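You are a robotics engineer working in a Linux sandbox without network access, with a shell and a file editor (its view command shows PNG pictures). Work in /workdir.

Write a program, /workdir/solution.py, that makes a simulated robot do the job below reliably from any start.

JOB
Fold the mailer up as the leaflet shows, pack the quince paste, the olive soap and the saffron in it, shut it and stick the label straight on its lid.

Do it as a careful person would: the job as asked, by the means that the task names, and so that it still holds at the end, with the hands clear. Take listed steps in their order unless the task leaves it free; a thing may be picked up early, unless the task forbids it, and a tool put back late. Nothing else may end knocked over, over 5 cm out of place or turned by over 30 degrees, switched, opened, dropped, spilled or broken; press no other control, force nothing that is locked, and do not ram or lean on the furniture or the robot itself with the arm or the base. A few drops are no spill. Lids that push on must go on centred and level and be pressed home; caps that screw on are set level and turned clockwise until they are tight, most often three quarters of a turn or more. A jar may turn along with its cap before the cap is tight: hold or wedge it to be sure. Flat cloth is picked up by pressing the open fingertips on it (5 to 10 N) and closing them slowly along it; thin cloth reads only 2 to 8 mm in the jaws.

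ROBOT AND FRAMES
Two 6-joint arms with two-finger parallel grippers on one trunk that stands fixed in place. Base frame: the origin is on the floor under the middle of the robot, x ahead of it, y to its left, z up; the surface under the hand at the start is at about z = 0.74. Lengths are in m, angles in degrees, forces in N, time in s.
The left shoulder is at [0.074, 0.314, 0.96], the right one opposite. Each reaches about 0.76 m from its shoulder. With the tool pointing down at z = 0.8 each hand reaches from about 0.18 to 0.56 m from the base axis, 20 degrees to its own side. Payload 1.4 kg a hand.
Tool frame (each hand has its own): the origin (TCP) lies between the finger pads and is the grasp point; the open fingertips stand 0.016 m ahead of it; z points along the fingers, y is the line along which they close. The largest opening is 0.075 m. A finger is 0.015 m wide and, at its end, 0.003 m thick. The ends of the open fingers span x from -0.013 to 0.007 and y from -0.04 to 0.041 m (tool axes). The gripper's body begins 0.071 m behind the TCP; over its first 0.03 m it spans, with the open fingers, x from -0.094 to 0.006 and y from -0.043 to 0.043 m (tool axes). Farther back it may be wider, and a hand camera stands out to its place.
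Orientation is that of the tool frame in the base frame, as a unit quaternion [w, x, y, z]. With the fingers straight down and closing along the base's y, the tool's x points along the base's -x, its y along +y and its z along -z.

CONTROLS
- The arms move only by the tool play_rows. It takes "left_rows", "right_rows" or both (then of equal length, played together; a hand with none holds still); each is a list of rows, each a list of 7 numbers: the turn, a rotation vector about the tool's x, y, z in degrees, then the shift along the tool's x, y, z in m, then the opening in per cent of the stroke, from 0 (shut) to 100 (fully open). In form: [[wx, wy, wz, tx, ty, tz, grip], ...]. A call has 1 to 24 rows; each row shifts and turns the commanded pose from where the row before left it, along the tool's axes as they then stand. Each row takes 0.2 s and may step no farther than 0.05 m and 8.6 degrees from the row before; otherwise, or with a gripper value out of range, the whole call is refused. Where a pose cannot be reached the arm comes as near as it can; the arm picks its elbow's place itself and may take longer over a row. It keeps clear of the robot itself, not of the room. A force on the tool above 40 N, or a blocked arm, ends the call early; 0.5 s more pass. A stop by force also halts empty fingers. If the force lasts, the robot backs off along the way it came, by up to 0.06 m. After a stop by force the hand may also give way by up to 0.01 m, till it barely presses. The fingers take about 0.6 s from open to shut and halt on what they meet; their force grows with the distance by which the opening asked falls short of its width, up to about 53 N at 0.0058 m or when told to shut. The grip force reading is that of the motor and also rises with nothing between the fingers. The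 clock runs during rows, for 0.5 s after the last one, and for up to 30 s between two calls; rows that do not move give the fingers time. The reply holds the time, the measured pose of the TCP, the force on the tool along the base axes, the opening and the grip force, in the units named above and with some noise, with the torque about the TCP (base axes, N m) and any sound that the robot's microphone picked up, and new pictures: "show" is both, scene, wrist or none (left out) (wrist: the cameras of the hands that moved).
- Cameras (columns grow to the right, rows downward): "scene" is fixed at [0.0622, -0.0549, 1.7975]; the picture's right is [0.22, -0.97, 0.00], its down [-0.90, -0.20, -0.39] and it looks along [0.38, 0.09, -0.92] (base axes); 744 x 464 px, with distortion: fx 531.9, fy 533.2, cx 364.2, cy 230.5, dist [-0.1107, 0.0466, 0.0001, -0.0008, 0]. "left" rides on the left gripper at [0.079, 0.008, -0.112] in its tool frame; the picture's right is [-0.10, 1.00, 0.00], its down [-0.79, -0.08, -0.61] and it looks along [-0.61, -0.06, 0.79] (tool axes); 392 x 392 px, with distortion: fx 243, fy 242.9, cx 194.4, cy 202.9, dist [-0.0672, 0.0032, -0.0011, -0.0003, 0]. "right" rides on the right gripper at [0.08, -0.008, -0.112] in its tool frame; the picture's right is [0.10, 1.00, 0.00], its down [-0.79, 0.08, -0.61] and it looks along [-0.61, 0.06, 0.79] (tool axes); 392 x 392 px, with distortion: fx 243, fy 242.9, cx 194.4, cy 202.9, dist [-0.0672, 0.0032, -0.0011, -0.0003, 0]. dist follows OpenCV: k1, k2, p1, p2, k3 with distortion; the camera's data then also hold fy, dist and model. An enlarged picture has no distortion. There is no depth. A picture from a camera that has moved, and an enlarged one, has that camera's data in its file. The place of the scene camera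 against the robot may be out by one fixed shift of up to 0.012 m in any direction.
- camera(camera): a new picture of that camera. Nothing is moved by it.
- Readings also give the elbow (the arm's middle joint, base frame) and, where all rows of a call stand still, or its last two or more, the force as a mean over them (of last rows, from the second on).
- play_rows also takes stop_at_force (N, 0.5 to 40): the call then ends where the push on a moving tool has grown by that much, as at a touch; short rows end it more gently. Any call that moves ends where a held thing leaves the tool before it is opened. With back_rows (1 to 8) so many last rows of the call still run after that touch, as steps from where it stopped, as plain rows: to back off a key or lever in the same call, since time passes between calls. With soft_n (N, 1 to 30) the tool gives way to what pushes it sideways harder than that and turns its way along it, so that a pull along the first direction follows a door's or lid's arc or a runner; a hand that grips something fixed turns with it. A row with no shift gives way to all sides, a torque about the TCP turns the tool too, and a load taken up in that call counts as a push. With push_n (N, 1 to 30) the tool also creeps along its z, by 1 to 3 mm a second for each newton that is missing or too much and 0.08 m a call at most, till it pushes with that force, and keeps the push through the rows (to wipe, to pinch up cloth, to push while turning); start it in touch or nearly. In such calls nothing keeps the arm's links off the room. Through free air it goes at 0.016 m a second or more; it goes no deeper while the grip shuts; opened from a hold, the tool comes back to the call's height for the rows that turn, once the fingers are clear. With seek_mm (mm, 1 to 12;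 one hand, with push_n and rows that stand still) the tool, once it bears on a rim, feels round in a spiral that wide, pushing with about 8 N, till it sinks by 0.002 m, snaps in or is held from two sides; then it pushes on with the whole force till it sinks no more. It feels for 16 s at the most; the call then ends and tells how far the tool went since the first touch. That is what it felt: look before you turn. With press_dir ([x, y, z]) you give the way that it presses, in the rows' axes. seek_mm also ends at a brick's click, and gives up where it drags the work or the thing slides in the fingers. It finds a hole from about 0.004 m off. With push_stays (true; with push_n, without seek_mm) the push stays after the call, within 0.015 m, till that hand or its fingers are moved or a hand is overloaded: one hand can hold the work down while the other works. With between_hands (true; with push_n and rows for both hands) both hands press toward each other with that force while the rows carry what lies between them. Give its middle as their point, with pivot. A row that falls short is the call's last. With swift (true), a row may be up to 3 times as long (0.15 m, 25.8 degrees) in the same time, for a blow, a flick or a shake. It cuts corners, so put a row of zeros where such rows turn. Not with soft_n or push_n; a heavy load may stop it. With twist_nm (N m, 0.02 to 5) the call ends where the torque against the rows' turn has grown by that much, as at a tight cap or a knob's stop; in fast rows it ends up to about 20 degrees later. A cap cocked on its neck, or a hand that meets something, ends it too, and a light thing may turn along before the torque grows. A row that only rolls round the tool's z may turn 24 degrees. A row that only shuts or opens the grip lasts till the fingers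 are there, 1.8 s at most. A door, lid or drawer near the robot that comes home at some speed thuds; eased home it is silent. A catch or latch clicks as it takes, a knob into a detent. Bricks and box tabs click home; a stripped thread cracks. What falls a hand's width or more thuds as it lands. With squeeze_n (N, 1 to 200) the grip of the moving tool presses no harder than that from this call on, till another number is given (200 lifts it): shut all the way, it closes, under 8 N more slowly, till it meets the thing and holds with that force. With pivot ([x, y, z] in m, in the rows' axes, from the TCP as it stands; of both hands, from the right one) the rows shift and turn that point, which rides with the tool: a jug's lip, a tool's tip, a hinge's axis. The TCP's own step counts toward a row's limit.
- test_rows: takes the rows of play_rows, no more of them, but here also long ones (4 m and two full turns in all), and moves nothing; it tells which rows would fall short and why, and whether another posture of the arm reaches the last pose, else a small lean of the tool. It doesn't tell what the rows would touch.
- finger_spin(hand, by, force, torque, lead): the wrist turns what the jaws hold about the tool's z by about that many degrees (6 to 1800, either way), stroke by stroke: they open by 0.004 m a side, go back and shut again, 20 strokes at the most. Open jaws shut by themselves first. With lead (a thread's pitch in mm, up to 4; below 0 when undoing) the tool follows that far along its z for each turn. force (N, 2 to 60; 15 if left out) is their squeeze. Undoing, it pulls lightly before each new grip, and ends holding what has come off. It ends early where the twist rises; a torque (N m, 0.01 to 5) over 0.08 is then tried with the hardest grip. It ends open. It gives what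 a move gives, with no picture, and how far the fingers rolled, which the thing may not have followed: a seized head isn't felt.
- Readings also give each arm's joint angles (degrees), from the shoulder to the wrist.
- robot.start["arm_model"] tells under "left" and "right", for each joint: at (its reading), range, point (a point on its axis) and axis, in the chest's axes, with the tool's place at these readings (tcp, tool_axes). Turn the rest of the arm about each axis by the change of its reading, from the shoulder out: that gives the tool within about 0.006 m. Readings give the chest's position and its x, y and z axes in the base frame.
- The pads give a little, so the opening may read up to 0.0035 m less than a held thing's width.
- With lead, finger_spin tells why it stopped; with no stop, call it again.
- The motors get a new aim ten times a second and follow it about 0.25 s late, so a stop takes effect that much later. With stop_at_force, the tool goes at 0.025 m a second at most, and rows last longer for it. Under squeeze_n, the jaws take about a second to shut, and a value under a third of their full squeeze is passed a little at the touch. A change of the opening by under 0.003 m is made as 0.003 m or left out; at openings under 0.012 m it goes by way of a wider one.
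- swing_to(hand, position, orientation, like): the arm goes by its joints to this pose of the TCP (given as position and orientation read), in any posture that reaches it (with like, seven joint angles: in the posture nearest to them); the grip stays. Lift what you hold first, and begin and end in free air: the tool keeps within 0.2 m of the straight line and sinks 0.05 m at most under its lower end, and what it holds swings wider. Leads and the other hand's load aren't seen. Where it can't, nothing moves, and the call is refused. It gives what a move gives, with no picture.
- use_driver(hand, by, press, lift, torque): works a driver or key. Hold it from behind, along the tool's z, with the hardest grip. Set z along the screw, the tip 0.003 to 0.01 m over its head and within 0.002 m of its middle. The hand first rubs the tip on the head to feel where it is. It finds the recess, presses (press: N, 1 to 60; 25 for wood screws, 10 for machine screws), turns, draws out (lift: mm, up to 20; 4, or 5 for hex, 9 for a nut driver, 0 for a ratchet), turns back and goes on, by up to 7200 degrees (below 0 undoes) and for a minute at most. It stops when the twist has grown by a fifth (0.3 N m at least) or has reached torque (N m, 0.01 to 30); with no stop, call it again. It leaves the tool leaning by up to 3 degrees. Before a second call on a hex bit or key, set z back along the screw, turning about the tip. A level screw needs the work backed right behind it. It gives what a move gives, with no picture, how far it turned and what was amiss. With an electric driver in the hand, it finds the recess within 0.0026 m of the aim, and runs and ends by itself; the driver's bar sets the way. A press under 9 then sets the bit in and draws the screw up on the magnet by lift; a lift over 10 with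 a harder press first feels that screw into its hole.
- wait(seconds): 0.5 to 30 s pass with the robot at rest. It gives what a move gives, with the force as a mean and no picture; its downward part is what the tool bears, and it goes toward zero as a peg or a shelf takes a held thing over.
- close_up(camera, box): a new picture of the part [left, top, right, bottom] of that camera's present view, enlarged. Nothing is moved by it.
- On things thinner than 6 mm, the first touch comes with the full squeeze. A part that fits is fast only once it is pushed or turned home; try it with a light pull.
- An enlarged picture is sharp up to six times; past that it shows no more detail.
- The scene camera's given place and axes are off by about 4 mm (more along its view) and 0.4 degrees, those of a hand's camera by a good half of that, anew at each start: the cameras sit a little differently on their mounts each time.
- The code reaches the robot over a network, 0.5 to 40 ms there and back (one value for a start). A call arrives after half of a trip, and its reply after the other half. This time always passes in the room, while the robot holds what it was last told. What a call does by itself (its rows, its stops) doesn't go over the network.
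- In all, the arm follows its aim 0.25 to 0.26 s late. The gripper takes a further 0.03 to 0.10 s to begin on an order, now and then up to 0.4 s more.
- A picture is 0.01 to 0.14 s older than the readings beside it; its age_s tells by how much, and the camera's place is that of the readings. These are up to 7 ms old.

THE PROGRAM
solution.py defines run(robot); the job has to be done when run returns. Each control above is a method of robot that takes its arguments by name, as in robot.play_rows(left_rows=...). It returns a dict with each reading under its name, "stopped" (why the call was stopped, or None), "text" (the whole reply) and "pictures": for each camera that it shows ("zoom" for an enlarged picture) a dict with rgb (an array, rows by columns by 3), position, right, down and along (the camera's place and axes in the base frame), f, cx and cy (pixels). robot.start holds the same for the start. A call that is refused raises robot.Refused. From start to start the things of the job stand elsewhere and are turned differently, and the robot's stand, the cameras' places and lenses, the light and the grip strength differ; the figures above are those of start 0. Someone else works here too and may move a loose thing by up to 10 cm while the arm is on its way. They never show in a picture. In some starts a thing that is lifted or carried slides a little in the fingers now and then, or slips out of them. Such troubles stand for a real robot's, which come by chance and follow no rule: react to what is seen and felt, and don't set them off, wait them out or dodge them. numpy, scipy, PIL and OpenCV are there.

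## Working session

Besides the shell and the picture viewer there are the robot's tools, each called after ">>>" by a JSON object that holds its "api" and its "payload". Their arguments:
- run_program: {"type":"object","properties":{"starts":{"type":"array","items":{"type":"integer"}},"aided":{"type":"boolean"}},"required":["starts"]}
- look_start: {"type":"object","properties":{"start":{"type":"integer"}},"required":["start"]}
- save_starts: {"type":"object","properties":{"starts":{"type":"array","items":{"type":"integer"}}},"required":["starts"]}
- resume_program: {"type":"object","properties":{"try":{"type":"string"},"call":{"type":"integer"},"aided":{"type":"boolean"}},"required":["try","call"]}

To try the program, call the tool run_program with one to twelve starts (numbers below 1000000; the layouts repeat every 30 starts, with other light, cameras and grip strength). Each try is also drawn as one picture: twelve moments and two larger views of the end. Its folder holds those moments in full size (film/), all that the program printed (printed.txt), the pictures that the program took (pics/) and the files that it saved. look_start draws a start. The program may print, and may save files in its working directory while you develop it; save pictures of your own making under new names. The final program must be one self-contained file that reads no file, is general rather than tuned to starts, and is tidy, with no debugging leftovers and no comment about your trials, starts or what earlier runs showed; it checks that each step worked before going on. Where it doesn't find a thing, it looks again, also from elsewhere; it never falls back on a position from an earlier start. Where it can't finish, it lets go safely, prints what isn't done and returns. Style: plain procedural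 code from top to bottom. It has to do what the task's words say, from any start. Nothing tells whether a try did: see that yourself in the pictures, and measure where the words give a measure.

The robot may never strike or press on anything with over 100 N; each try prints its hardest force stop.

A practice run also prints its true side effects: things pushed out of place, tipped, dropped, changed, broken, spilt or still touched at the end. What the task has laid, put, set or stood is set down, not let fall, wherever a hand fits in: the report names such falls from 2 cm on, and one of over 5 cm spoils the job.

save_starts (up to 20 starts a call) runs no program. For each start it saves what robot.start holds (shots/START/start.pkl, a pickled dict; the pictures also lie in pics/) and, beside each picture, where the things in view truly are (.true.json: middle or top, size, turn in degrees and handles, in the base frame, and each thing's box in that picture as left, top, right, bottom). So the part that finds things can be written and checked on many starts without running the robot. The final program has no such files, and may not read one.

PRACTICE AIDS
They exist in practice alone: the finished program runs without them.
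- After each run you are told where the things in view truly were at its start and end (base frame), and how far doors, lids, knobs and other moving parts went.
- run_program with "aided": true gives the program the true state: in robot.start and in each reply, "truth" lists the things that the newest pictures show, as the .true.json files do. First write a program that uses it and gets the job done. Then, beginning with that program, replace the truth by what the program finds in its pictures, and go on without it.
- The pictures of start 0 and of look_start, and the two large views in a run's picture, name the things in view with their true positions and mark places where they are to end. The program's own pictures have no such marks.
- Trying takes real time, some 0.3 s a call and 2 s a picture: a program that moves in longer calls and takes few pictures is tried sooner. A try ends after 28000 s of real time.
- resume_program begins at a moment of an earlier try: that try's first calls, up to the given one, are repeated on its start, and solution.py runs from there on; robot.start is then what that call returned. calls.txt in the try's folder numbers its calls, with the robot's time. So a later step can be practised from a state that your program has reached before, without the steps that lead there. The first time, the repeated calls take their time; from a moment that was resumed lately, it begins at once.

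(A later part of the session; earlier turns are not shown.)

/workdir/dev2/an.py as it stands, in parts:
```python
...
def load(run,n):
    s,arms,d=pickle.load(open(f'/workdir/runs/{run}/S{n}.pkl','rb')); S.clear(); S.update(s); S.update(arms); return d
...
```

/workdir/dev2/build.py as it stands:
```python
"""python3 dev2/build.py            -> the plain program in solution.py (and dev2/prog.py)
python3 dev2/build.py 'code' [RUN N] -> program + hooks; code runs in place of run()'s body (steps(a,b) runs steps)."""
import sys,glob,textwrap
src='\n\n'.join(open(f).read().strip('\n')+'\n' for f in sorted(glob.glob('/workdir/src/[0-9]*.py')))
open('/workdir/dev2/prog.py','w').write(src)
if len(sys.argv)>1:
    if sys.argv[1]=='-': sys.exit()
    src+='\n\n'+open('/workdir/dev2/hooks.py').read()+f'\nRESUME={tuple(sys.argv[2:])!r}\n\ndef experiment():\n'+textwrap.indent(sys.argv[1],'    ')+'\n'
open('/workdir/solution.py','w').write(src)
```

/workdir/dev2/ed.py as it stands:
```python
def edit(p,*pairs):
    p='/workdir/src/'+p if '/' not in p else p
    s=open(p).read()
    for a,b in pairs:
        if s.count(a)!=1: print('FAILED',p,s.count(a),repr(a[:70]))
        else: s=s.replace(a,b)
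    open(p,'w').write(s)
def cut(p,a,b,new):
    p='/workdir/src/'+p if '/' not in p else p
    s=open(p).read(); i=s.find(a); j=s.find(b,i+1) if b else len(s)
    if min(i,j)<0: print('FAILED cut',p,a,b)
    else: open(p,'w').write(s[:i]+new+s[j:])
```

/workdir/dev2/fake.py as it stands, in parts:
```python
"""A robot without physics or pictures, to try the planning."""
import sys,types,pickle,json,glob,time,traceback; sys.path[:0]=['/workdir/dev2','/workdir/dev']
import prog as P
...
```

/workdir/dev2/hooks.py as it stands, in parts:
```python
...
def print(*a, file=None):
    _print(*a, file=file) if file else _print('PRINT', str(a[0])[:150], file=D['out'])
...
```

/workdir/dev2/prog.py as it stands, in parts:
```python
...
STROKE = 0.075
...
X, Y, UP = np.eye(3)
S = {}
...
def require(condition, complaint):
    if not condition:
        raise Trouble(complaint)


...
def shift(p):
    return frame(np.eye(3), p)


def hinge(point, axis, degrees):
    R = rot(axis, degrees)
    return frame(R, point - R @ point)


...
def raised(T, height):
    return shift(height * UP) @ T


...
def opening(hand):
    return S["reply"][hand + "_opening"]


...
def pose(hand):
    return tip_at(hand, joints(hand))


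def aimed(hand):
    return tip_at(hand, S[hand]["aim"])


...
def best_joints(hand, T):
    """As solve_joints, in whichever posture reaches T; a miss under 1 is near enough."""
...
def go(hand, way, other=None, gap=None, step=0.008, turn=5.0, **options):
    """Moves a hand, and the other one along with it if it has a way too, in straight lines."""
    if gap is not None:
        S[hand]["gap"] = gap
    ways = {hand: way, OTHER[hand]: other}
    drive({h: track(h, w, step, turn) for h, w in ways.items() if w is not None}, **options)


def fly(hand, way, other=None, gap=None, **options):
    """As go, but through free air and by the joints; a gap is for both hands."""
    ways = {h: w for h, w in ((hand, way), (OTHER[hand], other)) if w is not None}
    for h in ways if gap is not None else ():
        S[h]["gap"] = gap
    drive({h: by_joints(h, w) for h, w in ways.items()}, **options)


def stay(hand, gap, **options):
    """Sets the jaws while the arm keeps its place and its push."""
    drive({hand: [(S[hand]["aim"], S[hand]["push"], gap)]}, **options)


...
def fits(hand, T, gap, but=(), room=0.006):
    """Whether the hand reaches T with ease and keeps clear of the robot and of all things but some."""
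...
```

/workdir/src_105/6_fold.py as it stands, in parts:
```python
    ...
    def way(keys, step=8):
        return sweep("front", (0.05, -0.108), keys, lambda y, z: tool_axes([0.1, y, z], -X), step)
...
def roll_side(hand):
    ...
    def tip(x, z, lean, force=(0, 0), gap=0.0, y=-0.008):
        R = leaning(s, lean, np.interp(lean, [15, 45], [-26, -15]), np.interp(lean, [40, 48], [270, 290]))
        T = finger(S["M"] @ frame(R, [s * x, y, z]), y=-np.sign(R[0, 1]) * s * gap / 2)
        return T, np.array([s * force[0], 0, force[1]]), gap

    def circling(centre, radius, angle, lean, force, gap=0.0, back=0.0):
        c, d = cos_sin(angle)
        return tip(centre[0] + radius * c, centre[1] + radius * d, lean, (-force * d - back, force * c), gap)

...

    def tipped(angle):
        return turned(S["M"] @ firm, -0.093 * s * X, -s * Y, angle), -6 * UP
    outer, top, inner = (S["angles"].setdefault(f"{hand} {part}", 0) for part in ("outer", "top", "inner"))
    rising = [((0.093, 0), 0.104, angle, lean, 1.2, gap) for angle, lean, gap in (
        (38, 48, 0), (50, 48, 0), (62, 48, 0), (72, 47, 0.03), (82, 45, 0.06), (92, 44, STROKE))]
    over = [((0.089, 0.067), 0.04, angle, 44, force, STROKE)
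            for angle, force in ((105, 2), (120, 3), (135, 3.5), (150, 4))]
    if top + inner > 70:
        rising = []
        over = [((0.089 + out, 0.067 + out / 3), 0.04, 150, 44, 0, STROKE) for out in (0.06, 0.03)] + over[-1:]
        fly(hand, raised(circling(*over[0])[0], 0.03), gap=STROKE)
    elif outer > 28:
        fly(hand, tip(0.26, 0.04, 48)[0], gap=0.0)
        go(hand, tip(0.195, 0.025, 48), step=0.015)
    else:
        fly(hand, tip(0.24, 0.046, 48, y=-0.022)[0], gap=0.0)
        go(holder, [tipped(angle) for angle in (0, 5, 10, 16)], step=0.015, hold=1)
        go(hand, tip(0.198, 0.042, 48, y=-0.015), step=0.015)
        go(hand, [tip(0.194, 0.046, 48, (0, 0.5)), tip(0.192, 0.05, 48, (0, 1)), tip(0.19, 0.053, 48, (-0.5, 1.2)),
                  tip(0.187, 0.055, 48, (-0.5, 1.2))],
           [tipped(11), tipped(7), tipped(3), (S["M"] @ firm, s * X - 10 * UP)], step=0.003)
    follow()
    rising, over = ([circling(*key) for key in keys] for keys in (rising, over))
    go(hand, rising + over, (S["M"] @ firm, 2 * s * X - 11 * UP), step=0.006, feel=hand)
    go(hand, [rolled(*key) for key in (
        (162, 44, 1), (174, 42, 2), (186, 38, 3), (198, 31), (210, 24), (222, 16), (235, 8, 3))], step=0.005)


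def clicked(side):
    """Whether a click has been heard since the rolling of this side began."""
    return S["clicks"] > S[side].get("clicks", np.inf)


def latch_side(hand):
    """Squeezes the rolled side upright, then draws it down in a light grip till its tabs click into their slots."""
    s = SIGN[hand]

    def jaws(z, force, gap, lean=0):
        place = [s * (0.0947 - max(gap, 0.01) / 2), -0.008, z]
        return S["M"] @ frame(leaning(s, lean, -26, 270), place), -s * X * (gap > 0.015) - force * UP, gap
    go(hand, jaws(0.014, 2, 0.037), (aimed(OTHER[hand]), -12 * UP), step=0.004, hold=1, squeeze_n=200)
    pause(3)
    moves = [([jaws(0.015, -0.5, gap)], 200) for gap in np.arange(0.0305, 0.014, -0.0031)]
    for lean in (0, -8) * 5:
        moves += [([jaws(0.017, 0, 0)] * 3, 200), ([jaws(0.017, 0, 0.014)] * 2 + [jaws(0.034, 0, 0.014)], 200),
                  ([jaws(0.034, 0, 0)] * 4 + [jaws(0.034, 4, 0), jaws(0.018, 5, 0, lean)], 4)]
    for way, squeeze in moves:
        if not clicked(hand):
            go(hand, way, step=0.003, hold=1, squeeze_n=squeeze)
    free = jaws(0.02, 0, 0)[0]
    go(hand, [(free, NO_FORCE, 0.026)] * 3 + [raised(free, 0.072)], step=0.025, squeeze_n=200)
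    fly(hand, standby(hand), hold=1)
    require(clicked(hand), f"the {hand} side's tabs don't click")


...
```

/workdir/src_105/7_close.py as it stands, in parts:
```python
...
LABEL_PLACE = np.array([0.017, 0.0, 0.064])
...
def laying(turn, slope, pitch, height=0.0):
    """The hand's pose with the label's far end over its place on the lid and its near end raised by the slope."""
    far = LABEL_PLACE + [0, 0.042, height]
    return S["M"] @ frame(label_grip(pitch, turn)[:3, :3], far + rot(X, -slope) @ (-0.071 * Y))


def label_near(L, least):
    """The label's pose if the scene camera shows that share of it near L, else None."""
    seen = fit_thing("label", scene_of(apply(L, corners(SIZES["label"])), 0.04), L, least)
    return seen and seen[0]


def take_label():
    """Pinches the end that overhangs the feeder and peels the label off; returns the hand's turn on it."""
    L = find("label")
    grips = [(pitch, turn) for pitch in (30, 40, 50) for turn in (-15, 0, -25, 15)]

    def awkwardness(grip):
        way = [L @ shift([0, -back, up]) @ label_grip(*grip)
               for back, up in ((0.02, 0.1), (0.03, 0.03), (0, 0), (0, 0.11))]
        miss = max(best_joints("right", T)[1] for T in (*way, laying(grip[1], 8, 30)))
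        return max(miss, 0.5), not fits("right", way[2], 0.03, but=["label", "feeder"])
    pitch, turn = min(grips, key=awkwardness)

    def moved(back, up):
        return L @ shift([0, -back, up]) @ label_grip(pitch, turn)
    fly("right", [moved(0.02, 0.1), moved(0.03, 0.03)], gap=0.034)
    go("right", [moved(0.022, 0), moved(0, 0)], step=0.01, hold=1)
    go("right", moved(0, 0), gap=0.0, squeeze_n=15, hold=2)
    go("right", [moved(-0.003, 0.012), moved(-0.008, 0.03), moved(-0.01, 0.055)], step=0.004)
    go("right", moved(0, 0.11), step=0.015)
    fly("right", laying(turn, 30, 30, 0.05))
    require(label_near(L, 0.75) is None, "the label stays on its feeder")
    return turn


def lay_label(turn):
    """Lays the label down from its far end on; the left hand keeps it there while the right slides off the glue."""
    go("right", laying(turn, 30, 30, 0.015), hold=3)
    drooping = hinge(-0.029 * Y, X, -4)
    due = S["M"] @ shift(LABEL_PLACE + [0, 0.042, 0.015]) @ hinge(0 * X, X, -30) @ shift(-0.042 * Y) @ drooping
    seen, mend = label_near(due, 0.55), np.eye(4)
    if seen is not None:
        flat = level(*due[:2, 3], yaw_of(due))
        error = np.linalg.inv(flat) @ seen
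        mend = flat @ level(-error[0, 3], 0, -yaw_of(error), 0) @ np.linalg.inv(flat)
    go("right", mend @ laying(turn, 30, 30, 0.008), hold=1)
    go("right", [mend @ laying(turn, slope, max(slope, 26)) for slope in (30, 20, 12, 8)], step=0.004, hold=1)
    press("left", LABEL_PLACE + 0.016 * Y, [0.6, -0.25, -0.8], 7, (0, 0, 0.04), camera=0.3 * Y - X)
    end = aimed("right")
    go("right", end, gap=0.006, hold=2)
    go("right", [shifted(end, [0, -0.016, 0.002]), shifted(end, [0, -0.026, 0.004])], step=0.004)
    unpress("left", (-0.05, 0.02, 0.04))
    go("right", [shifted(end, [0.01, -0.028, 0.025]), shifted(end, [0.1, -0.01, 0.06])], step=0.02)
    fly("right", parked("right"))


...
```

```bash
cd /workdir && grep -h "lay_label(" runs/10[235]_*/log.txt | cut -c1-22 | sort | cut -d@ -f1 | uniq -c; python3 - <<'EOF'
import pickle, numpy as np, glob
np.set_printoptions(precision=1, suppress=True, linewidth=200)
for r in sorted(glob.glob('/workdir/runs/105_*')):
    L=pickle.load(open(f'{r}/log.pkl','rb'))
    E=[e for e in L if e['fn'] and e['fn'][-1]=='lay_label']
    T=[e for e in L if e['fn'] and e['fn'][-1]=='take_label']
    if E: print(r[-7:], E[0]['q']['right'], 'take',T[2]['q']['right'], E[0]['errors']['right'][:6], E[0]['errors']['right'][6:9]*1e3, (E[0]['M'][:2,3]*1e3), np.degrees(np.arctan2(E[0]['M'][1,0],E[0]['M'][0,0])).round())
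EOF
for r in runs/10[25]_*; do echo -n "$(basename $r) "; grep -E " take_label:" $r/calls_log.txt | grep -v "^ *!!" | awk 'NR==2||NR==3' | sed -E 's/\|M.*//; s/^.*\|r//' | tr '\n' '>' ; echo; done
```

```text
     29 .lay_label(-15) 
      3 .lay_label(0) 
start15 [ 69.9  61.   60.   51.2 150.9 -17.6] take [ 46.5  34.1 122.5  27.  151.9  -3.9] [-0.3 -0.6  1.   1.3 -1.  -2.5] [13.1 -4.1  0.7] [409.7  98.1] -89.0
start28 [ 66.7  61.6  59.2  47.1 150.1 -22.2] take [ 29.   37.6 123.6 -23.6 140.3 -58.5] [ 0.5 -1.5  1.6 -1.3  2.1 -0.8] [-17.3   3.1   1.2] [407.9 100.1] -89.0
start64 [ 71.2  54.3  71.7  46.5 150.9 -16.4] take [ 30.3  29.5 146.9 -50.9 126.  -75.8] [-0.5 -1.1  0.8  3.5 -1.1 -0.6] [26.8 16.5 -4.1] [407.5 101.4] -88.0
start65 [ 66.2  56.1  72.5  37.  150.1 -26.1] take [ 28.6  84.4  25.3  55.4 149.4 -27.4] [-0.7 -1.   0.8 -4.6 -0.7 -4. ] [-20.   14.8   2.2] [404.8  97. ] -88.0
start69 [ 71.9  38.6 100.8   8.7 144.1 -36.6] take [ 38.1  27.8 137.6 -29.7 136.4 -53.4] [ 0.5 -0.7 -0.3  6.5  1.7 -1.5] [29.7  9.6 -7.7] [403.8  97.6] -87.0
start72 [ 68.8  61.8  58.2  51.1 150.8 -17.8] take [ 26.5  52.2  92.7 -10.  137.6 -62.5] [-0.7 -1.6  1.  -1.2 -0.6 -4.4] [ 4.2 -2.5 -0.9] [409.7  98.2] -89.0
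start74 [ 70.5  61.1  58.3  55.5 150.9 -14.2] take [  -1.7   -0.9  164.1  -26.3   92.2 -104.7] [ 1.2 -0.7 -0.3  3.4  4.1 -0.9] [16.9 -4.4 -5.8] [408.   95.7] -89.0
start78 [ 66.3  65.2  51.8  51.  149.9 -22.4] take [  -3.3   29.5  156.7  -66.2   76.4 -105.8] [-0.7 -1.1  0.2 -2.4  0.6 -0.4] [-22.1  -6.3  -1.2] [410.9  96.3] -90.0
start79 [ 70.2  60.8  59.9  52.7 150.4 -16.1] take [ 10.2  29.8 155.9 -66.1 100.5 -92.6] [-0.3 -1.2  1.   3.2  1.8  0.3] [11.3  1.3 -1.9] [406.2 101. ] -89.0
start95 [ 67.3  64.1  56.2  44.9 149.9 -27.2] take [ 28.5  81.4  28.4  52.9 151.2 -28.4] [-0.4 -1.3  0.8 -4.2 -0.6 -3.6] [-20.5 -17.6   0.6] [407.7 101.9] -86.0
start96 [ 69.8  58.7  63.3  52.8 150.5 -14.5] take [   1.1   32.6  144.1  -56.4   72.  -108.7] [ 0.2 -1.5  1.   2.7  1.2 -0.6] [12.9 16.2 -3.2] [406.1 103.7] -90.0
102_start30  p[329,106,77] e[0,0,1] F[1,-3,2] g34 > p[329,108,82] e[-1,2,6] F[0,-3,2] g0/30 >
102_start32  p[405,128,77] e[1,2,0] F[1,-1,2] g35 > p[406,130,82] e[1,4,5] F[0,-4,2] g0/57 >
102_start33  p[345,80,76] e[2,-1,-1] F[1,-3,2] g34 > p[345,82,81] e[2,0,4] F[0,-4,3] g0/33 >
102_start38  p[463,91,76] e[-1,-2,0] F[0,-3,2] g34 > p[463,94,80] e[0,1,3] F[-1,-2,3] g0/36 >
102_start41  p[317,139,77] e[0,0,1] F[0,-2,1] g34 > p[317,142,80] e[1,2,3] F[0,-3,2] g0/33 >
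102_start45  p[316,-36,78] e[-1,1,2] F[-3,1,-2] g34 > p[317,-35,80] e[0,2,4] F[-3,0,0] g0/49 >
102_start46  p[353,-58,107] e[0,-1,0] F[1,0,3] g33 > p[344,-27,75] e[0,1,-2] F[0,-2,1] g33 >
102_start49  p[414,37,104] e[2,-4,-3] F[-1,-1,3] g34 > p[404,70,75] e[0,0,-2] F[1,-2,2] g34 >
102_start53  p[326,61,74] e[3,1,-2] F[1,-3,2] g34 > p[327,62,80] e[3,3,3] F[0,-3,4] g0/25 >
102_start55  p[355,54,104] e[0,-2,-3] F[0,1,4] g34 > p[346,86,76] e[-1,1,-1] F[1,-4,4] g34 >
102_start56  p[430,122,78] e[0,0,1] F[0,-3,0] g34 > p[430,125,81] e[0,4,4] F[0,-1,1] g0/40 >
102_start58  p[339,82,77] e[-1,0,0] F[0,-2,2] g34 > p[339,86,79] e[-1,3,3] F[-1,-2,2] g0/37 >
105_start15  p[318,-45,79] e[0,-1,2] F[-3,1,-1] g34 > p[319,-43,81] e[1,1,5] F[-3,0,-1] g0/60 >
105_start28  p[344,64,76] e[1,0,0] F[1,-3,2] g35 > p[343,67,80] e[1,3,3] F[1,-3,2] g0/25 >
105_start64  p[319,65,77] e[0,1,0] F[0,-2,2] g35 > p[319,67,80] e[0,3,3] F[1,-5,4] g0/24 >
105_start65  p[278,177,75] e[0,-3,-1] F[-4,2,2] g34 > p[279,176,64] e[1,-5,-13] F[0,-1,-1] g0/20 >
105_start67 
105_start69  p[288,55,76] e[1,-1,0] F[1,-2,1] g34 > p[288,57,78] e[1,2,1] F[0,-2,1] g0/48 >
105_start72  p[313,188,77] e[0,0,1] F[2,-2,1] g34 > p[313,191,79] e[1,2,3] F[0,-3,2] g0/38 >
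105_start74  p[459,-15,77] e[1,1,0] F[0,-2,0] g34 > p[459,-12,80] e[1,5,4] F[-1,-2,1] g0/43 >
105_start78  p[440,10,102] e[0,-3,-4] F[0,0,3] g34 > p[425,41,76] e[-1,1,-1] F[1,-2,1] g34 >
105_start79  p[414,34,103] e[0,-2,-3] F[0,0,1] g34 > p[406,66,75] e[-1,0,-1] F[2,-2,1] g34 >
105_start95  p[322,163,80] e[1,0,3] F[-1,1,1] g34 > p[324,164,82] e[3,0,5] F[-1,-1,2] g0/43 >
105_start96  p[379,112,106] e[0,0,-1] F[-1,1,3] g34 > p[361,136,76] e[1,1,0] F[1,-2,0] g34 >
```

```bash
cd /workdir; for r in runs/10[235]_*; do echo -n "$(basename $r) "; grep -E "crease_back|roll_side|latch_side\(" $r/log.txt | grep -v '!!\|??' | sed -E 's/^\.crease_back.* (ba[0-9]+).*/\1/; s/^\.roll_side\((.).* (ba[0-9]+) (fr[0-9]+).*/| \1 \2 \3/; s/^\.latch_side\((.)[a-z]*\) @([0-9]+)-([0-9]+).*/n=\2-\3/' | awk '{if ($0 ~ /^n=/) {split(substr($0,3),a,"-"); printf "n%d ", (a[2]-a[1])/2} else printf "%s ", $0}'; echo; done
```

```text
102_start30 ba92 | r ba86 fr89 n13 | l ba89 fr90 n10 
102_start32 ba93 | r ba88 fr88 n16 | l ba89 fr90 n25 
102_start33 ba92 | r ba87 fr88 n11 | l ba89 fr90 n14 
102_start38 ba93 | r ba88 fr88 n16 | l ba89 fr90 n17 
102_start41 ba93 | r ba85 fr88 n15 | l ba89 fr90 n16 
102_start45 ba93 | r ba87 fr88 n17 | l ba89 fr90 n13 
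102_start46 ba93 | r ba87 fr88 n20 | l ba89 fr90 n18 
102_start49 ba92 | r ba86 fr88 n18 | l ba89 fr90 n16 
102_start53 ba92 | r ba88 fr88 n10 | l ba89 fr90 n23 
102_start55 ba94 | r ba84 fr88 n19 | l ba89 fr90 n19 
102_start56 ba92 | r ba86 fr88 n18 | l ba89 fr90 n18 
102_start58 ba94 | r ba86 fr88 n12 | l ba89 fr90 n25 
103_start61 ba93 | r ba88 fr88 n13 | l ba89 fr90 n22 
103_start64 ba44 FAIL right hand would fall short: row 3, 4 (row 3: the arm would meet the robot's body; short by 0.014 m and 2.0 degrees; no clear posture reaches the last pose from here; it does with the tool turned by [-9.0, 11.0, 4.0] degrees about the base axes) ['fold_back_wall:1538', 'crease_back:1515', 'press:1397', 'go:463', 'drive:2256', 'drive:423'] @231 
103_start65 ba92 | r ba88 fr88 n15 | l ba89 fr90 n14 
103_start66 ba90 | r ba86 fr88 n15 | l ba89 fr90 n10 
103_start67 ba93 | r ba86 fr88 n16 | l ba89 fr90 n20 
103_start69 ba91 | r ba85 fr88 n17 | l ba89 fr90 n11 
103_start72 ba92 | r ba85 fr88 n14 | l ba89 fr90 n10 
103_start73 ba92 | r ba87 fr88 n20 | l ba88 fr90 n11 
103_start74 ba93 | r ba87 fr88 n11 | l ba89 fr90 n14 
103_start77 ba92 | r ba89 fr89 n19 | l ba90 fr90 n13 
103_start78 ba93 | r ba85 fr88 n12 | l ba89 fr90 n20 
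103_start79 ba93 | r ba88 fr88 n18 | l ba89 fr90 n19 
105_start15 ba93 | r ba88 fr88 n19 | l ba89 fr90 n14 
105_start28 ba94 | r ba87 fr88 n14 | l ba89 fr90 n15 
105_start64 ba90 | r ba86 fr88 n15 | l ba89 fr90 n14 
105_start65 ba94 | r ba86 fr88 n18 | l ba89 fr90 n22 
105_start67 ba93 | r ba85 fr89 n39 | r ba82 fr88 n39 | r ba87 fr88 n39 
105_start69 ba93 | r ba85 fr88 n19 | l ba89 fr90 n25 
105_start72 ba94 | r ba85 fr87 n18 | l ba89 fr90 n19 
105_start74 ba93 | r ba86 fr88 n15 | l ba89 fr90 n19 
105_start78 ba92 | r ba85 fr88 n21 | l ba89 fr90 n24 
105_start79 ba93 | r ba89 fr88 n16 | l ba89 fr90 n16 
105_start95 ba94 | r ba85 fr88 n16 | l ba89 fr90 n20 
105_start96 ba93 | r ba89 fr89 n15 | l ba89 fr90 n18 
```

```bash
cd /workdir && /tmp/g 105_start67 736 760 's/ LBE\S+ LFE\S+//' 250; cat src/4_fit.py
```

```text
736 carry:1644 |l p[-45,-62,34] e[0,-3,-2] F[-1,-1,7] g2/50 |M(419,149,-97.8) t0 ba82 fr88 li-12 RBE84 RFE85 RI72 RO51 RT39 tu14
738 stand_back_wall_up:1716 |r p[162,132,115] e[0,1,-1] F[2,-7,2] g0/38 |M(419,149,-97.8) t0 ba82 fr88 li-12 RBE84 RFE85 RI72 RO51 RT39 tu14
740 stand_back_wall_up:1717 |r p[128,78,119] e[1,0,-2] F[-2,4,-1] g0/39 |M(419,149,-97.8) t0 ba91 fr88 li-12 RBE87 RFE85 RI71 RO51 RT39 RW2 tu14
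742 stand_back_wall_up:1718 |r p[163,133,117] e[1,2,1] F[-2,5,-1] g0/39 |M(419,149,-97.8) t0 ba91 fr88 li-12 RBE87 RFE85 RI71 RO51 RT39 tu14
744 roll_side:1749 |r p[146,20,118] e[5,23,6] F[0,5,2] g75 |M(417,148,-98.8) t4 ba91 fr93 li-12 RBE86 RFE85 RI74 RO49 RT39 RW6 tu14
746 roll_side:1762 |l p[-54,-56,34] e[1,-1,-2] F[-3,1,11] g2/50 |r p[138,23,110] e[-4,25,13] F[1,3,3] g75 |M(415,147,-99.8) t4 ba91 fr93 li-12 RBE86 RFE85 RI74 RO49 RT39 RW6 tu14
748 roll_side:1762 |l p[-54,-56,34] e[1,-1,-2] F[-2,1,10] g2/50 |r p[146,-5,74] e[4,-2,-8] F[1,3,1] g75 |M(415,147,-99.8) t4 ba91 fr92 li-12 RBE88 RFE88 RI80 RO49 RT40 RW54 tu14
750 roll_side:1762 |l p[-54,-56,34] e[1,-1,-2] F[-2,2,11] g2/50 |r p[130,-16,70] e[3,-12,-7] F[3,-1,1] g75 |M(415,147,-99.8) t0 ba91 fr88 li-12 RBE88 RFE85 RI80 RO49 RT40 RW73 tu14
752 roll_side:1762 |l p[-54,-56,34] e[1,-1,-2] F[-3,2,12] g2/50 |r p[113,-12,70] e[2,-8,-2] F[4,-2,1] g75 |M(415,147,-99.8) t0 ba91 fr88 li-12 RBE87 RFE85 RI79 RO49 RT41 RW91 tu14
754 roll_side:1762 |l p[-54,-56,34] e[1,-1,-2] F[-2,1,11] g2/50 |r p[98,-9,60] e[2,-6,-7] F[4,-3,2] g75 |M(415,147,-99.8) t0 ba91 fr88 li-12 RBE86 RFE85 RI77 RO54 RT41 RW103 tu14
756 roll_side:1762 |l p[-54,-56,34] e[1,-1,-2] F[-3,1,10] g2/50 |r p[87,-9,51] e[6,-6,-11] F[3,-1,3] g75 |M(415,147,-99.8) t0 ba91 fr88 li-12 RBE87 RFE86 RI75 RO58 RT40 RW113 tu14
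758 roll_side:1763 |r p[59,11,63] e[-20,19,36] F[26,-8,10] g60/43 |M(432,162,-93.8) t9 ba87 fr88 LO8 li-12 RBE88 RFE89 RI123 RO66 RT-7 RW132 tu14
760 latch_side:1779 |l p[-83,-38,40] e[-28,18,4] F[-12,1,13] g3/50 |r p[41,20,69] e[-35,28,55] F[29,-7,12] g60/44 |M(446,176,-93.8) t11 ba88 fr88 LO10 li-12 RBE87 RFE87 RI128 RO66 RT-12 RW136 tu14
# ---------------------------------------------------------------- seeing how far the mailer is folded

def panel_map():
    """The number of the panel that covers each square millimetre of the flat blank; its origin is in the middle."""
    numbers = np.full((601, 601), 255, np.uint8)
    for k, panel in enumerate(PANELS.values()):
        cv2.fillPoly(numbers, [np.int32(np.round(np.array(panel[3]) * 1000 + 300))], k)
    return numbers


def panel_under(points):
    return PANEL_MAP[tuple(np.moveaxis(np.clip(np.int32(points[..., 1::-1] * 1000 + 300.5), 0, 600), -1, 0))]


PANEL_MAP = panel_map()
SLABS = [np.array([(x, y, z) for x, y in panel[3] for z in (-CARD / 2, CARD / 2)]) for panel in PANELS.values()]
SLAB_PANEL = np.repeat(np.arange(len(SLABS)), [len(slab) for slab in SLABS])


def edge_samples():
    """Points on the cut edges and the creases with their outward normals and their panels; the cut edges come first."""
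    cut = len(OUTLINE)
    points, normals = [OUTLINE * [1, 1, 0]], [OUTWARD]
    for parent, point, axis, outline in PANELS.values():
        edge, outward = border(outline, 0.005)
        if parent and not parent.endswith("top"):
            on_crease = np.linalg.norm(np.cross(edge - point, axis), axis=1) < 0.0006
            points.append(edge[on_crease])
            normals.append(outward[on_crease])
    points, normals = np.vstack(points), np.vstack(normals)
    return points, normals, panel_under(points - 0.002 * normals) % len(PANELS), np.arange(len(points)) < cut


EDGE, EDGE_OUTWARD, EDGE_PANEL, IS_CUT = edge_samples()
EDGE_ALONG = np.cross(UP, EDGE_OUTWARD)


def on_panels(frames, numbers, points):
    return np.einsum("nij,nj->ni", frames[numbers, :3, :3], points) + frames[numbers, :3, 3]


def frames_at(M, angles):
    return M @ np.array(list(panel_frames(angles).values()))


def mailer_points(angles):
    return on_panels(frames_at(S["M"], angles), SLAB_PANEL, np.vstack(SLABS))


def with_evidence(pic):
    """Adds to a picture where it shows card (1) or table (-1), how its edges run, and the dark flutes of cut card."""
    log, scale = pic["log"], pic["f"] / np.linalg.norm(S["M"][:3, 3] - pic["position"]) / 1000
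    warm, mask = warmth(log) - S["card"][pic["camera"]], silhouette(pic, frames_at(S["M"], S["angles"]))
    wood = (cv2.dilate(mask, np.ones((81, 81))) > mask) & (warm > 0.15) & (warm < 0.65)
    red, green, blue = cv2.split(cv2.GaussianBlur(log, (0, 0), 0.7) - np.median(log[wood | ~wood.any()], axis=0))
    foreign = cv2.morphologyEx(np.uint8((warm < -0.2) | (warm > 0.65)), cv2.MORPH_OPEN, np.ones((3, 3)))
    if (hand := pic["camera"]) in HANDS:
        foreign |= filled(foreign.shape, project(pic, apply(pose(hand), finger_points(opening(hand)))))
    else:
        foreign |= arms_in(pic, 3, 0.06)
    known = 1 - cv2.dilate(foreign, np.ones((7, 7)))
    card = np.tanh(20 * (green - red) + 9 * (blue - green) - 2.2 * np.maximum(green, -0.4) - 1.8) * known
    flutes = cv2.morphologyEx(log[..., 1], cv2.MORPH_BLACKHAT, np.ones((max(int(4 * scale) | 1, 5),) * 2))
    flutes = cv2.GaussianBlur(np.minimum(flutes, 0.5) * known, (0, 0), 1.2 * scale) - 0.04 * known
    smooth = cv2.GaussianBlur(np.dstack([green, red - blue]), (0, 0), max(scale, 0.6))
    dx, dy = (cv2.Sobel(smooth, cv2.CV_32F, *order) / 8 * max(scale, 0.6) for order in ((1, 0), (0, 1)))
    strength = (dx * dx + dy * dy).sum(2)[..., None] + 0.04 ** 2
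    edges = np.dstack([(dx * dx - dy * dy).sum(2), 2 * (dx * dy).sum(2)]) / strength
    return {**pic, "card": np.float32(card), "marks": np.float32(np.dstack([edges, flutes])), "scale": scale}


def silhouette(pic, frames):
    px = np.int32(np.clip(project(pic, on_panels(frames, SLAB_PANEL, np.vstack(SLABS))), -4e3, 4e3) * 16)
    mask = np.zeros(pic["log"].shape[:2], np.uint8)
    for k in range(len(SLABS)):
        cv2.fillConvexPoly(mask, cv2.convexHull(px[SLAB_PANEL == k]), 1, shift=4)
    return mask


def agreement(pic, frames):
    """How well the picture bears out the mailer's silhouette and its visible edges, in square millimetres."""
    mask, points = silhouette(pic, frames), on_panels(frames, EDGE_PANEL, EDGE)
    local = (np.vstack([points, pic["position"]]) - frames[:, None, :3, 3]) @ frames[:, :3, :3]
    near, eye = local[:, :-1], local[:, -1:]
    part = np.clip(near[..., 2:] / (near[..., 2:] - eye[..., 2:] + 1e-9), 0, 1)
    crossed = panel_under(near + part * (eye - near)) == np.arange(len(SLABS))[:, None]
    shown = ~(crossed & (part[..., 0] > 0.006)).any(0)
    rays = (eye[EDGE_PANEL, 0] - EDGE)[shown]
    facing = np.maximum((rays * EDGE_OUTWARD[shown]).sum(1) / np.linalg.norm(rays, axis=1), 0) * IS_CUT[shown]
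    px = project(pic, points[shown])
    u, v = (project(pic, on_panels(frames, EDGE_PANEL, EDGE + 0.001 * EDGE_ALONG)[shown]) - px).T / pic["scale"]
    square, skew, flutes = np.nan_to_num(sample(pic["marks"], px)).T
    lined_up = (square * (v * v - u * u) - skew * 2 * u * v) / (np.hypot(u, v) + 1e-6)
    area = cv2.mean(pic["card"], mask)[0] * cv2.countNonZero(mask) / pic["scale"] ** 2
    return area + 20 * lined_up.sum() + 100 * flutes @ facing


def refine(score, x, spread, rounds):
    """Raises score(x) with tries from a cloud that moves to the best of them and takes their shape."""
    random, cloud = np.random.default_rng(0), np.diag(np.square(spread))
    for _ in range(rounds):
        best = np.array(sorted(random.multivariate_normal(x, cloud, 36), key=score)[-8:])
        x, cloud = best.mean(0), 0.75 * cloud + 0.25 * (best - x).T @ (best - x) / len(best)
    return x


def loose_creases():
    """The creases that have been bent and that no latched side holds fast."""
    fast = [name for side in S["latched"] for name in PANELS
            if name in ("front", "back") or name.startswith(side) and "wing" not in name]
    return [name for name in S["angles"] if name not in fast]


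def fit_mailer(pictures, M, doubtful):
    """The mailer's pose and crease angles that agree best with the pictures; the doubtful ones may be far out."""
    names = list(dict.fromkeys([*doubtful, *loose_creases()]))
    usual, sure = np.array([S["angles"][name] for name in names], float), np.arange(len(names)) >= len(doubtful)

    def state(x):
        return M @ level(*x[:2] / 1000, x[2], 0), {**S["angles"], **dict(zip(names, x[3:]))}

    def score(x):
        frames = frames_at(*state(x))
        return sum(agreement(pic, frames) for pic in pictures) - np.where(sure, 8, 2) @ np.abs(x[3:] - usual)
    x = climb(lambda x: score(np.r_[x, usual]), np.zeros(3), (20, 20, 8), 2)[0]
    x = refine(score, np.r_[x, usual], np.r_[5, 5, 2, np.where(sure, 3, 8)], 14)
    for k in range(3, 3 + len(doubtful)):
        x = max([x, *(np.r_[x[:k], angle, x[k + 1:]] for angle in range(-60, 112, 3))], key=score)
    return state(refine(score, x, np.r_[1.5, 1.5, 0.7, np.where(sure, 2, 4)], 22))


def watching(hand):
    """Whether the hand is free and has the mailer before its camera."""
    x, y, z = apply(np.linalg.inv(pose(hand)), S["M"][:3, 3]) - [0.08, 0, -0.128]
    return hand not in (S["load"], S["held"] and S["held"][0]) and z > 0.15 and -0.9 < x / z < 0 and abs(y / z) < 0.6


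def mismatch(pictures, frames):
    """The share of the mailer's silhouette in which the pictures show the table."""
    shown = np.concatenate([pic["card"][silhouette(pic, frames) > 0] for pic in pictures])
    return (shown < -0.6).sum() / np.count_nonzero(shown) if np.count_nonzero(shown) > 3000 else 1.0


def see(creases=()):
    """Fits the mailer to new pictures; the named creases are thought to stand at these angles, but may be anywhere."""
    S["angles"].update(creases)
    for margin in (0.03, 0.06, 0.12):
        if S["held"]:
            follow()
        before, pictures = S["M"], [snapshot(hand) for hand in HANDS if watching(hand)]
        pictures = [with_evidence(pic) for pic in (*pictures, scene_of(mailer_points(S["angles"]), margin))]
        S["M"], S["angles"] = fit_mailer(pictures, before, list(creases))
        if S["held"]:
            hand, *grips = S["held"]
            S["held"] = hand, *(np.linalg.inv(S["M"]) @ before @ grip for grip in grips)
        if mismatch(pictures, frames_at(S["M"], S["angles"])) < 0.25 and apart(before, S["M"])[0] < 0.03:
            return
    raise Trouble("the mailer doesn't look as it should")
```

```bash
cd /workdir && cat runs/10[235]_*/calls_log.txt | grep " latch_side:" | grep -v "^ *!!" | grep -v "|l p.*|r p" | grep -oE " g[0-9]+" | sort | uniq -c | sort -k2.2n | tr '\n' ' '; grep " latch_side:" runs/105_start67/calls_log.txt | grep -oE " g[0-9]+" | tr -d '\n'; echo; cat > /tmp/e.py <<'EOF'
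import sys; sys.path.insert(0,'/workdir/dev2')
from ed import *
edit('6_fold.py',
('''    if top + inner > 70:
        rising = []
        over = [((0.089 + out, 0.067 + out / 3), 0.04, 150, 44, 0, STROKE) for out in (0.06, 0.03)] + over[-1:]
        fly(hand, raised(circling(*over[0])[0], 0.03), gap=STROKE)
    elif outer > 28:
        fly(hand, tip(0.26, 0.04, 48)[0], gap=0.0)
        go(hand, tip(0.195, 0.025, 48), step=0.015)
    else:
        fly(hand, tip(0.24, 0.046, 48, y=-0.022)[0], gap=0.0)
        go(holder, [tipped(angle) for angle in (0, 5, 10, 16)], step=0.015, hold=1)
''','''    fly(hand, tip(0.24, 0.046, 48, y=-0.022)[0], gap=0.0)
    if top + inner > 70:
        rising = []
        over = [((0.089 + out, 0.067 + out / 3), 0.04, 150, 44, 0, STROKE) for out in (0.06, 0.03)] + over[-1:]
        go(hand, [tip(0.2, 0.11, 46, gap=STROKE), circling(*over[0])], step=0.015)
    elif outer > 28:
        go(hand, tip(0.195, 0.025, 48), step=0.015)
    else:
        go(holder, [tipped(angle) for angle in (0, 5, 10, 16)], step=0.015, hold=1)
        require(pose(holder)[2, 3] > aimed(holder)[2, 3] - 0.003, "the mailer doesn't tip")
'''),
('(0, -8) * 5','(0, -8) * 7'),
('''        if not clicked(hand):
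            go(hand, way, step=0.003, hold=1, squeeze_n=squeeze)
''','''        if not clicked(hand) and opening(hand) > 0.004:
            go(hand, way, step=0.003, hold=1, squeeze_n=squeeze)
'''))
edit('7_close.py',
('''        return max(miss, 0.5), not fits("right", way[2], 0.03, but=["label", "feeder"])
''','''        elbow = best_joints("right", way[2])[0][2]
        return max(miss, 0.5), not fits("right", way[2], 0.03, but=["label", "feeder"]), -min(elbow, 35)
'''),
('''    go("right", [moved(0.022, 0), moved(0, 0)], step=0.01, hold=1)
    go("right", moved(0, 0), gap=0.0, squeeze_n=15, hold=2)
''','''    go("right", [moved(0.022, 0), moved(0, 0)], step=0.01, hold=6, feel="right")
    stay("right", 0.0, squeeze_n=15, hold=2)
'''),
('''    drooping = hinge(-0.029 * Y, X, -4)
    due = S["M"] @ shift(LABEL_PLACE + [0, 0.042, 0.015]) @ hinge(0 * X, X, -30) @ shift(-0.042 * Y) @ drooping
    seen, mend = label_near(due, 0.55), np.eye(4)
''','''    drooping, off_course = hinge(-0.029 * Y, X, -6), shift((pose("right") - aimed("right"))[:3, 3] - 0.001 * UP)
    due = S["M"] @ shift(LABEL_PLACE + [0, 0.042, 0.015]) @ hinge(0 * X, X, -30) @ shift(-0.042 * Y) @ drooping
    due = off_course @ due
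    seen, mend = label_near(due, 0.55), np.eye(4)
'''),
('''    go("right", mend @ laying(turn, 30, 30, 0.008), hold=1)
    go("right", [mend @ laying(turn, slope, max(slope, 26)) for slope in (30, 20, 12, 8)], step=0.004, hold=1)
''','''    down = [laying(turn, 30, 30, 0.015)] * 6 + [laying(turn, slope, max(slope, 26)) for slope in (30, 20, 12, 8)]
    go("right", [mend @ T for T in down], step=0.004, hold=1, feel="right")
'''))
EOF
python3 /tmp/e.py; python3 dev2/build.py - ; python3 dev2/fake.py "[5,14,16,18,6]" 1 13 3.5 2>&1 | cut -c1-120
```

```text
      1  g32       1  g70       1  g72       1  g73       2  g5       2  g64       3  g3       3  g6       3  g65       8  g11       8  g62       9  g60      10  g31      11  g10      12  g12      13  g63      14  g13      14  g19      20  g16      20  g29      22  g22      22  g23      23  g28      24  g17      25  g20      30  g25      38  g24      40  g30      52  g8      54  g27      60  g18      60  g21      66  g15      79  g9     104  g2     108  g14     156  g26  g2 g38 g31 g27 g24 g21 g18 g15 g2 g14 g3 g2 g14 g5 g2 g14 g3 g2 g14 g6 g2 g14 g2 g2 g14 g5 g2 g14 g3 g2 g14 g6 g2 g14 g2 g2 g14 g6 g26 g26 g2 g38 g29 g26 g24 g21 g17 g14 g9 g14 g9 g8 g14 g11 g8 g14 g9 g8 g12 g11 g8 g14 g9 g9 g14 g11 g8 g14 g9 g9 g14 g10 g8 g14 g9 g9 g14 g11 g26 g26 g3 g60 g60 g60 g60 g60 g60 g60 g60 g60 g65 g65 g65 g73 g72 g70 g63 g62 g62 g63 g62 g62 g63 g62 g62 g63 g62 g62 g63 g63 g63 g64 g63 g63 g63 g63 g63 g64 g63 g60
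5  45 94 130 183 212 223 318 414 533 622 671 746 calls 388 views [3, 3, 3, 3] drags 3 [('olive soap', ('left', 0, 20), [
14  44 124 161 215 243 255 350 445 564 653 702 781 calls 399 views [3, 3, 3, 3] drags 5 [('olive soap', ('left', 0, 20),
16  44 94 131 185 214 223 318 413 535 624 673 750 calls 388 views [3, 3, 3, 3] drags 3 [('olive soap', ('left', 180, 20)
18  44 106 144 197 225 237 332 427 571 660 708 786 calls 406 views [3, 3, 3, 3] drags 4 [('olive soap', ('left', 180, 20
6  22 71 108 162 190 199 294 390 511 600 648 726 calls 375 views [3, 3, 3, 3] drags 3 [('quince paste', ('left', 0, 20),
```

```bash
cd /workdir && for r in runs/105_start{15,28,64,69,72}; do grep " latch_side:" $r/calls_log.txt | grep -v "^ *!!" | grep -v "|l p.*|r p" | grep -oE " g[0-9]+" | tr -d '\n g' | cut -c1-10 >/dev/null; grep " latch_side:" $r/calls_log.txt | grep -v "^ *!!" | grep -v "|l p.*|r p" | sed -E 's/^([0-9]+) .*\|([lr]) p.* g([0-9]+).*\|M.*/\2\3/' | tr '\n' ' '; echo; done; /tmp/g 105_start69 478 510 's/\|M.* ba/ ba/'
```

```text
r30 r27 r26 r21 r21 r18 r18 r16 r8 r14 r9 r9 r14 r11 r26 r26 l30 l28 l25 l21 l21 l18 l15 l8 l14 l10 l26 l26 
r29 r28 r24 r22 r18 r18 r15 r9 r14 r9 r26 r26 l30 l28 l28 l25 l21 l20 l18 l18 l15 l26 l26 
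r30 r27 r25 r24 r20 r17 r9 r14 r10 r9 r14 r12 r26 r26 l30 l27 l24 l24 l23 l20 l17 l9 l14 l9 l26 l26 
r29 r27 r25 r25 r20 r18 r18 r16 r8 r14 r9 r9 r14 r11 r26 r26 l30 l26 l26 l23 l23 l21 l21 l17 l17 l15 l15 l8 l14 l11 l8 l15 l13 l26 l26 
r30 r27 r26 r21 r21 r19 r15 r14 r8 r14 r9 r9 r14 r26 r26 l29 l27 l27 l25 l21 l21 l19 l15 l8 l14 l9 l9 l14 l13 l26 l26 
479 roll_side:1763 |r p[76,-13,25] e[-3,-5,-2] F[2,-2,2] g35  ba85 fr88 LBE-37 LFE-12 li-12 RBE90 RFE90 RI56 RO90 RT93 tu13
481 latch_side:1779 |l p[-55,-56,35] e[0,0,-1] F[-2,2,13] g2/55 |r p[73,-11,13] e[-3,-3,-1] F[7,-5,3] g36  ba85 fr88 LBE-37 LFE-12 li-12 RBE89 RFE90 RI58 RO90 RT95 tu13
484 latch_side:1787 |r p[78,-9,14] e[-1,-1,-1] F[-4,2,-2] g29  ba85 fr88 LBE-37 LFE-12 li-12 RBE90 RFE90 RI64 RO90 RT96 tu13
486 latch_side:1787 |r p[79,-9,14] e[-2,-1,-1] F[-2,0,-2] g27/4  ba85 fr88 LBE-37 LFE-12 li-12 RBE89 RFE89 RI66 RO90 RT95 tu13
488 latch_side:1787 |r p[80,-8,15] e[-3,0,0] F[3,-2,0] g25  ba85 fr88 LBE-37 LFE-12 li-12 RBE89 RFE89 RI85 RO89 RT79 tu13
  !! 488 latch_side:1787 stopped in row 2 (right hand): the held thing left the tool; the commanded pose is now the measured one  
490 stay:483 |l p[-55,-56,34] e[-1,0,-2] F[0,0,14] g2/55  ba85 fr88 LBE-37 LFE-12 li-12 RBE89 RFE89 RI85 RO89 RT79 tu13
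492 latch_side:1787 |r p[80,-7,17] e[-2,1,2] F[-3,2,-1] g25  ba85 fr88 LBE-37 LFE-12 li-12 RBE89 RFE89 RI85 RO89 RT79 tu13
494 latch_side:1787 |r p[82,-7,16] e[-2,1,1] F[-1,1,-2] g20/3  ba85 fr88 LBE-37 LFE-12 li-12 RBE89 RFE89 RI88 RO89 RT80 tu13
496 latch_side:1787 |r p[87,-7,16] e[2,1,1] F[1,1,0] g18  ba85 fr88 LBE-37 LFE-12 li-12 RBE90 RFE90 RI109 RO90 RT70 tu13
  !! 496 latch_side:1787 stopped in row 2 (right hand): the held thing left the tool; the commanded pose is now the measured one  
498 stay:483 |l p[-55,-56,34] e[-1,-1,-2] F[1,-1,14] g2/55  ba85 fr88 LBE-37 LFE-12 li-12 RBE90 RFE90 RI109 RO90 RT70 tu13
500 latch_side:1787 |r p[82,-5,18] e[-3,3,3] F[0,0,-2] g18  ba85 fr88 LBE-37 LFE-12 li-12 RBE90 RFE90 RI109 RO90 RT70 tu13
502 latch_side:1787 |r p[84,-6,17] e[-3,2,2] F[-3,2,-1] g16  ba85 fr88 LBE-37 LFE-12 li-12 RBE90 RFE90 RI109 RO90 RT69 tu13
504 latch_side:1787 |r p[87,-4,18] e[-2,4,1] F[-5,2,0] g8/55  ba85 fr88 LBE-37 LFE-12 li-12 RBE90 RFE90 RI108 RO90 RT72 tu13
506 latch_side:1787 |r p[88,-7,34] e[0,1,0] F[0,0,-1] g14  ba85 fr88 LBE-37 LFE-12 li-12 RBE90 RFE90 RI103 RO90 RT76 tu13
508 latch_side:1787 |r p[85,-6,33] e[-4,2,15] F[-1,-1,13] g9/22  ba85 fr88 LBE-37 LFE-12 li-12 RBE90 RFE90 RI103 RO90 RT77 tu13
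510 latch_side:1787 |r p[88,-4,34] e[-1,4,17] F[2,-2,3] g9/55  ba85 fr88 LBE-37 LFE-12 li-12 RBE90 RFE90 RI103 RO90 RT77 tu13
```

```bash
cd /workdir && for r in runs/10[235]_*; do n=$(grep " latch_side:" $r/calls_log.txt | grep -v "^ *!!" | grep -v "|l p.*|r p" | grep -cE " g[0-6]\b"); [ $n -gt 0 ] && echo $r $n; done; grep " latch_side:" runs/102_start30/calls_log.txt | grep -E " g[0-6]\b" | cut -c1-150; sed -n '/== 10/,/== 11/p' runs/105_start96/log.txt | sed -E 's/ LBE.*LT[0-9]+//' | cut -c1-200
```

```text
runs/102_start30 3
runs/102_start32 6
runs/102_start33 1
runs/102_start38 6
runs/102_start41 5
runs/102_start45 2
runs/102_start46 6
runs/102_start49 4
runs/102_start53 5
runs/102_start55 4
runs/102_start56 5
runs/102_start58 5
runs/103_start61 7
runs/103_start65 4
runs/103_start66 1
runs/103_start67 6
runs/103_start69 2
runs/103_start72 2
runs/103_start73 3
runs/103_start74 1
runs/103_start77 4
runs/103_start78 6
runs/103_start79 4
runs/105_start67 20
394 416s latch_side:1721 |l p[-58,-53,34] e[-1,1,-2] F[0,0,12] g2/53 |r p[74,-10,18] e[-2,-2,4] F[5,-2,2] g35 |M(422,156,-97.4) t0 mine[0.7,0.1,0.5] b
405 425s latch_side:1729 |l p[-59,-53,34] e[-2,1,-2] F[1,1,13] g2/53 |M(422,156,-97.4) t0 mine[0.7,0.1,0.5] ba86 fr89 LBE-34 LFE-34 li-11 RBE89 RFE89 
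413 430s latch_side:1729 |l p[-60,-54,33] e[-2,0,-3] F[2,3,12] g2/53 |M(423,156,-97.4) t0 mine[0.8,-0.9,0.5] ba88 fr89 LBE-34 LFE-34 li-11 RBE90 RFE90
547 548s latch_side:1721 |l p[-74,-7,12] e[3,1,-2] F[-2,-1,2] g37 |r p[42,-50,38] e[-1,1,2] F[0,1,16] g2/54 |M(421,103,-86.4) t0 mine[-4.5,-2.4,-0.1] 
560 558s latch_side:1729 |r p[44,-49,37] e[1,2,1] F[0,0,16] g2/53 |M(421,104,-86.4) t0 mine[-3.5,-2.4,-0.1] ba89 fr90 LBE90 LFE90 LI99 LO90 LT80 li-10
== 10 fold_wings @798 804s real 1147s cpu 82s
..see @805 lrs [-0.1,-0.9,-0.1]->[-1.4,-1.7,0.5] m0.06 
..pinch(right) @805-811 820s M(399,114,-107.1) t0 mine[-1.0,0.5,0.5] ba90 fr90 li-12 RBE90 RFE90 RI99 RO90 RT80 tu12
..carry((410,70,-78.0)) @811-813 823s M(405,69,-78.1) t0 mine[2.4,0.6,0.0] ba90 fr90 li-12 RBE90 RFE90 RI99 RO90 RT80 tu12
.hand_over(right,(410,70,-78.0)) @798-813 823s M(405,69,-78.1) t0 mine[2.4,0.6,0.0] ba90 fr90 li-12 RBE90 RFE90 RI99 RO90 RT80 tu12
.see @816 ls [2.4,0.6,0.0]->[0.2,0.1,-0.3] m0.04 
.push_wing(left) @816-851 861s M(404,68,-78.1) t0 mine[-0.6,1.3,-0.3] ba90 fr90 LW100 li-13 RBE90 RFE90 RI99 RO90 RT80 tu7
.see @854 ls [-1.3,2.3,-0.1]->[-0.8,-0.5,0.3] m0.08 *LW100/100
..see @867 lrs [-0.8,-0.5,0.3]->[-0.4,-0.7,0.4] m0.05 
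..pinch(left) @867-873 886s M(402,68,-78.1) t0 mine[-0.0,1.2,0.4] ba90 fr90 LW99 li-13 RBE90 RFE90 RI99 RO90 RT80 tu12
..carry((410,100,-98.0)) @873-875 890s M(407,101,-98.1) t0 mine[-1.3,0.7,0.0] ba90 fr90 LW99 li-13 RBE90 RFE90 RI99 RO90 RT80 tu12
.hand_over(left,(410,100,-98.0)) @854-875 890s M(407,101,-98.1) t0 mine[-1.3,0.7,0.0] ba90 fr90 LW99 li-13 RBE90 RFE90 RI99 RO90 RT80 tu12
.see @878 rs [-1.3,0.7,0.0]->[-0.9,-1.7,0.2] m0.02 
.push_wing(right) @878-913 928s M(407,102,-98.1) t0 mine[0.1,-1.5,0.2] ba91 fr90 LW99 li-13 RBE90 RFE90 RI99 RO90 RT80 RW100 tu6
.see @916 rs [0.6,-0.8,0.2]->[-0.4,-0.8,0.2] m0.03 *RW-34/100
.push_wing(right) @916-922 TROUBLE the right wing is not between the fingers M(407,102,-98.1) t0 mine[-0.4,-0.8,0.2] ba91 fr90 LW99 li-13 RBE90 RFE90 RI99 RO90 RT80 RW100 tu6
FAIL the right wing is not between the fingers ['fold_wings:1892', 'fold:1496', '<lambda>:1892', 'push_wing:1872', 'break_wing:1856'] @922
PRINT Trouble: the right wing is not between the fingers.
.withdraw() @923-941 958s M(407,102,-98.1) t0 mine[-0.4,-0.8,0.2] ba91 fr90 LW99 li-13 RBE90 RFE90 RI99 RO90 RT80 RW100 tu12
.see @948 lrs [-0.4,-0.8,0.2]->[-3.7,-2.5,0.2] m0.05 *li-11/-13 *tu7/12 *LW103/99 *RW97/100
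== 11 shut_lid @948 965s real 1471s cpu 108s
```

```bash
cd /workdir && cat > /tmp/e.py <<'EOF'
import sys; sys.path.insert(0,'/workdir/dev2')
from ed import *
edit('4_fit.py',
('''    for k in range(3, 3 + len(doubtful)):
        x = max([x, *(np.r_[x[:k], angle, x[k + 1:]] for angle in range(-60, 112, 3))], key=score)
''','''    for k, name in enumerate(doubtful, 3):
        angles = range(-60 if name.endswith(("ear", "lid")) else -9, 112, 3)
        x = max([x, *(np.r_[x[:k], angle, x[k + 1:]] for angle in angles)], key=score)
'''))
EOF
python3 /tmp/e.py; python3 dev2/build.py 'D["tries"]=2; stand_back_wall_up("right"); S["right"]["clicks"]=S["clicks"]; D["fine"]=3; roll_side("right"); D["fine"]=0; latch_side("right")' 105_start67 736; grep -n "^736\|^742" runs/105_start67/calls.txt | cut -c1-100
```

```text
736:736 799.0 s play_rows
742:742 805.6 s play_rows
```

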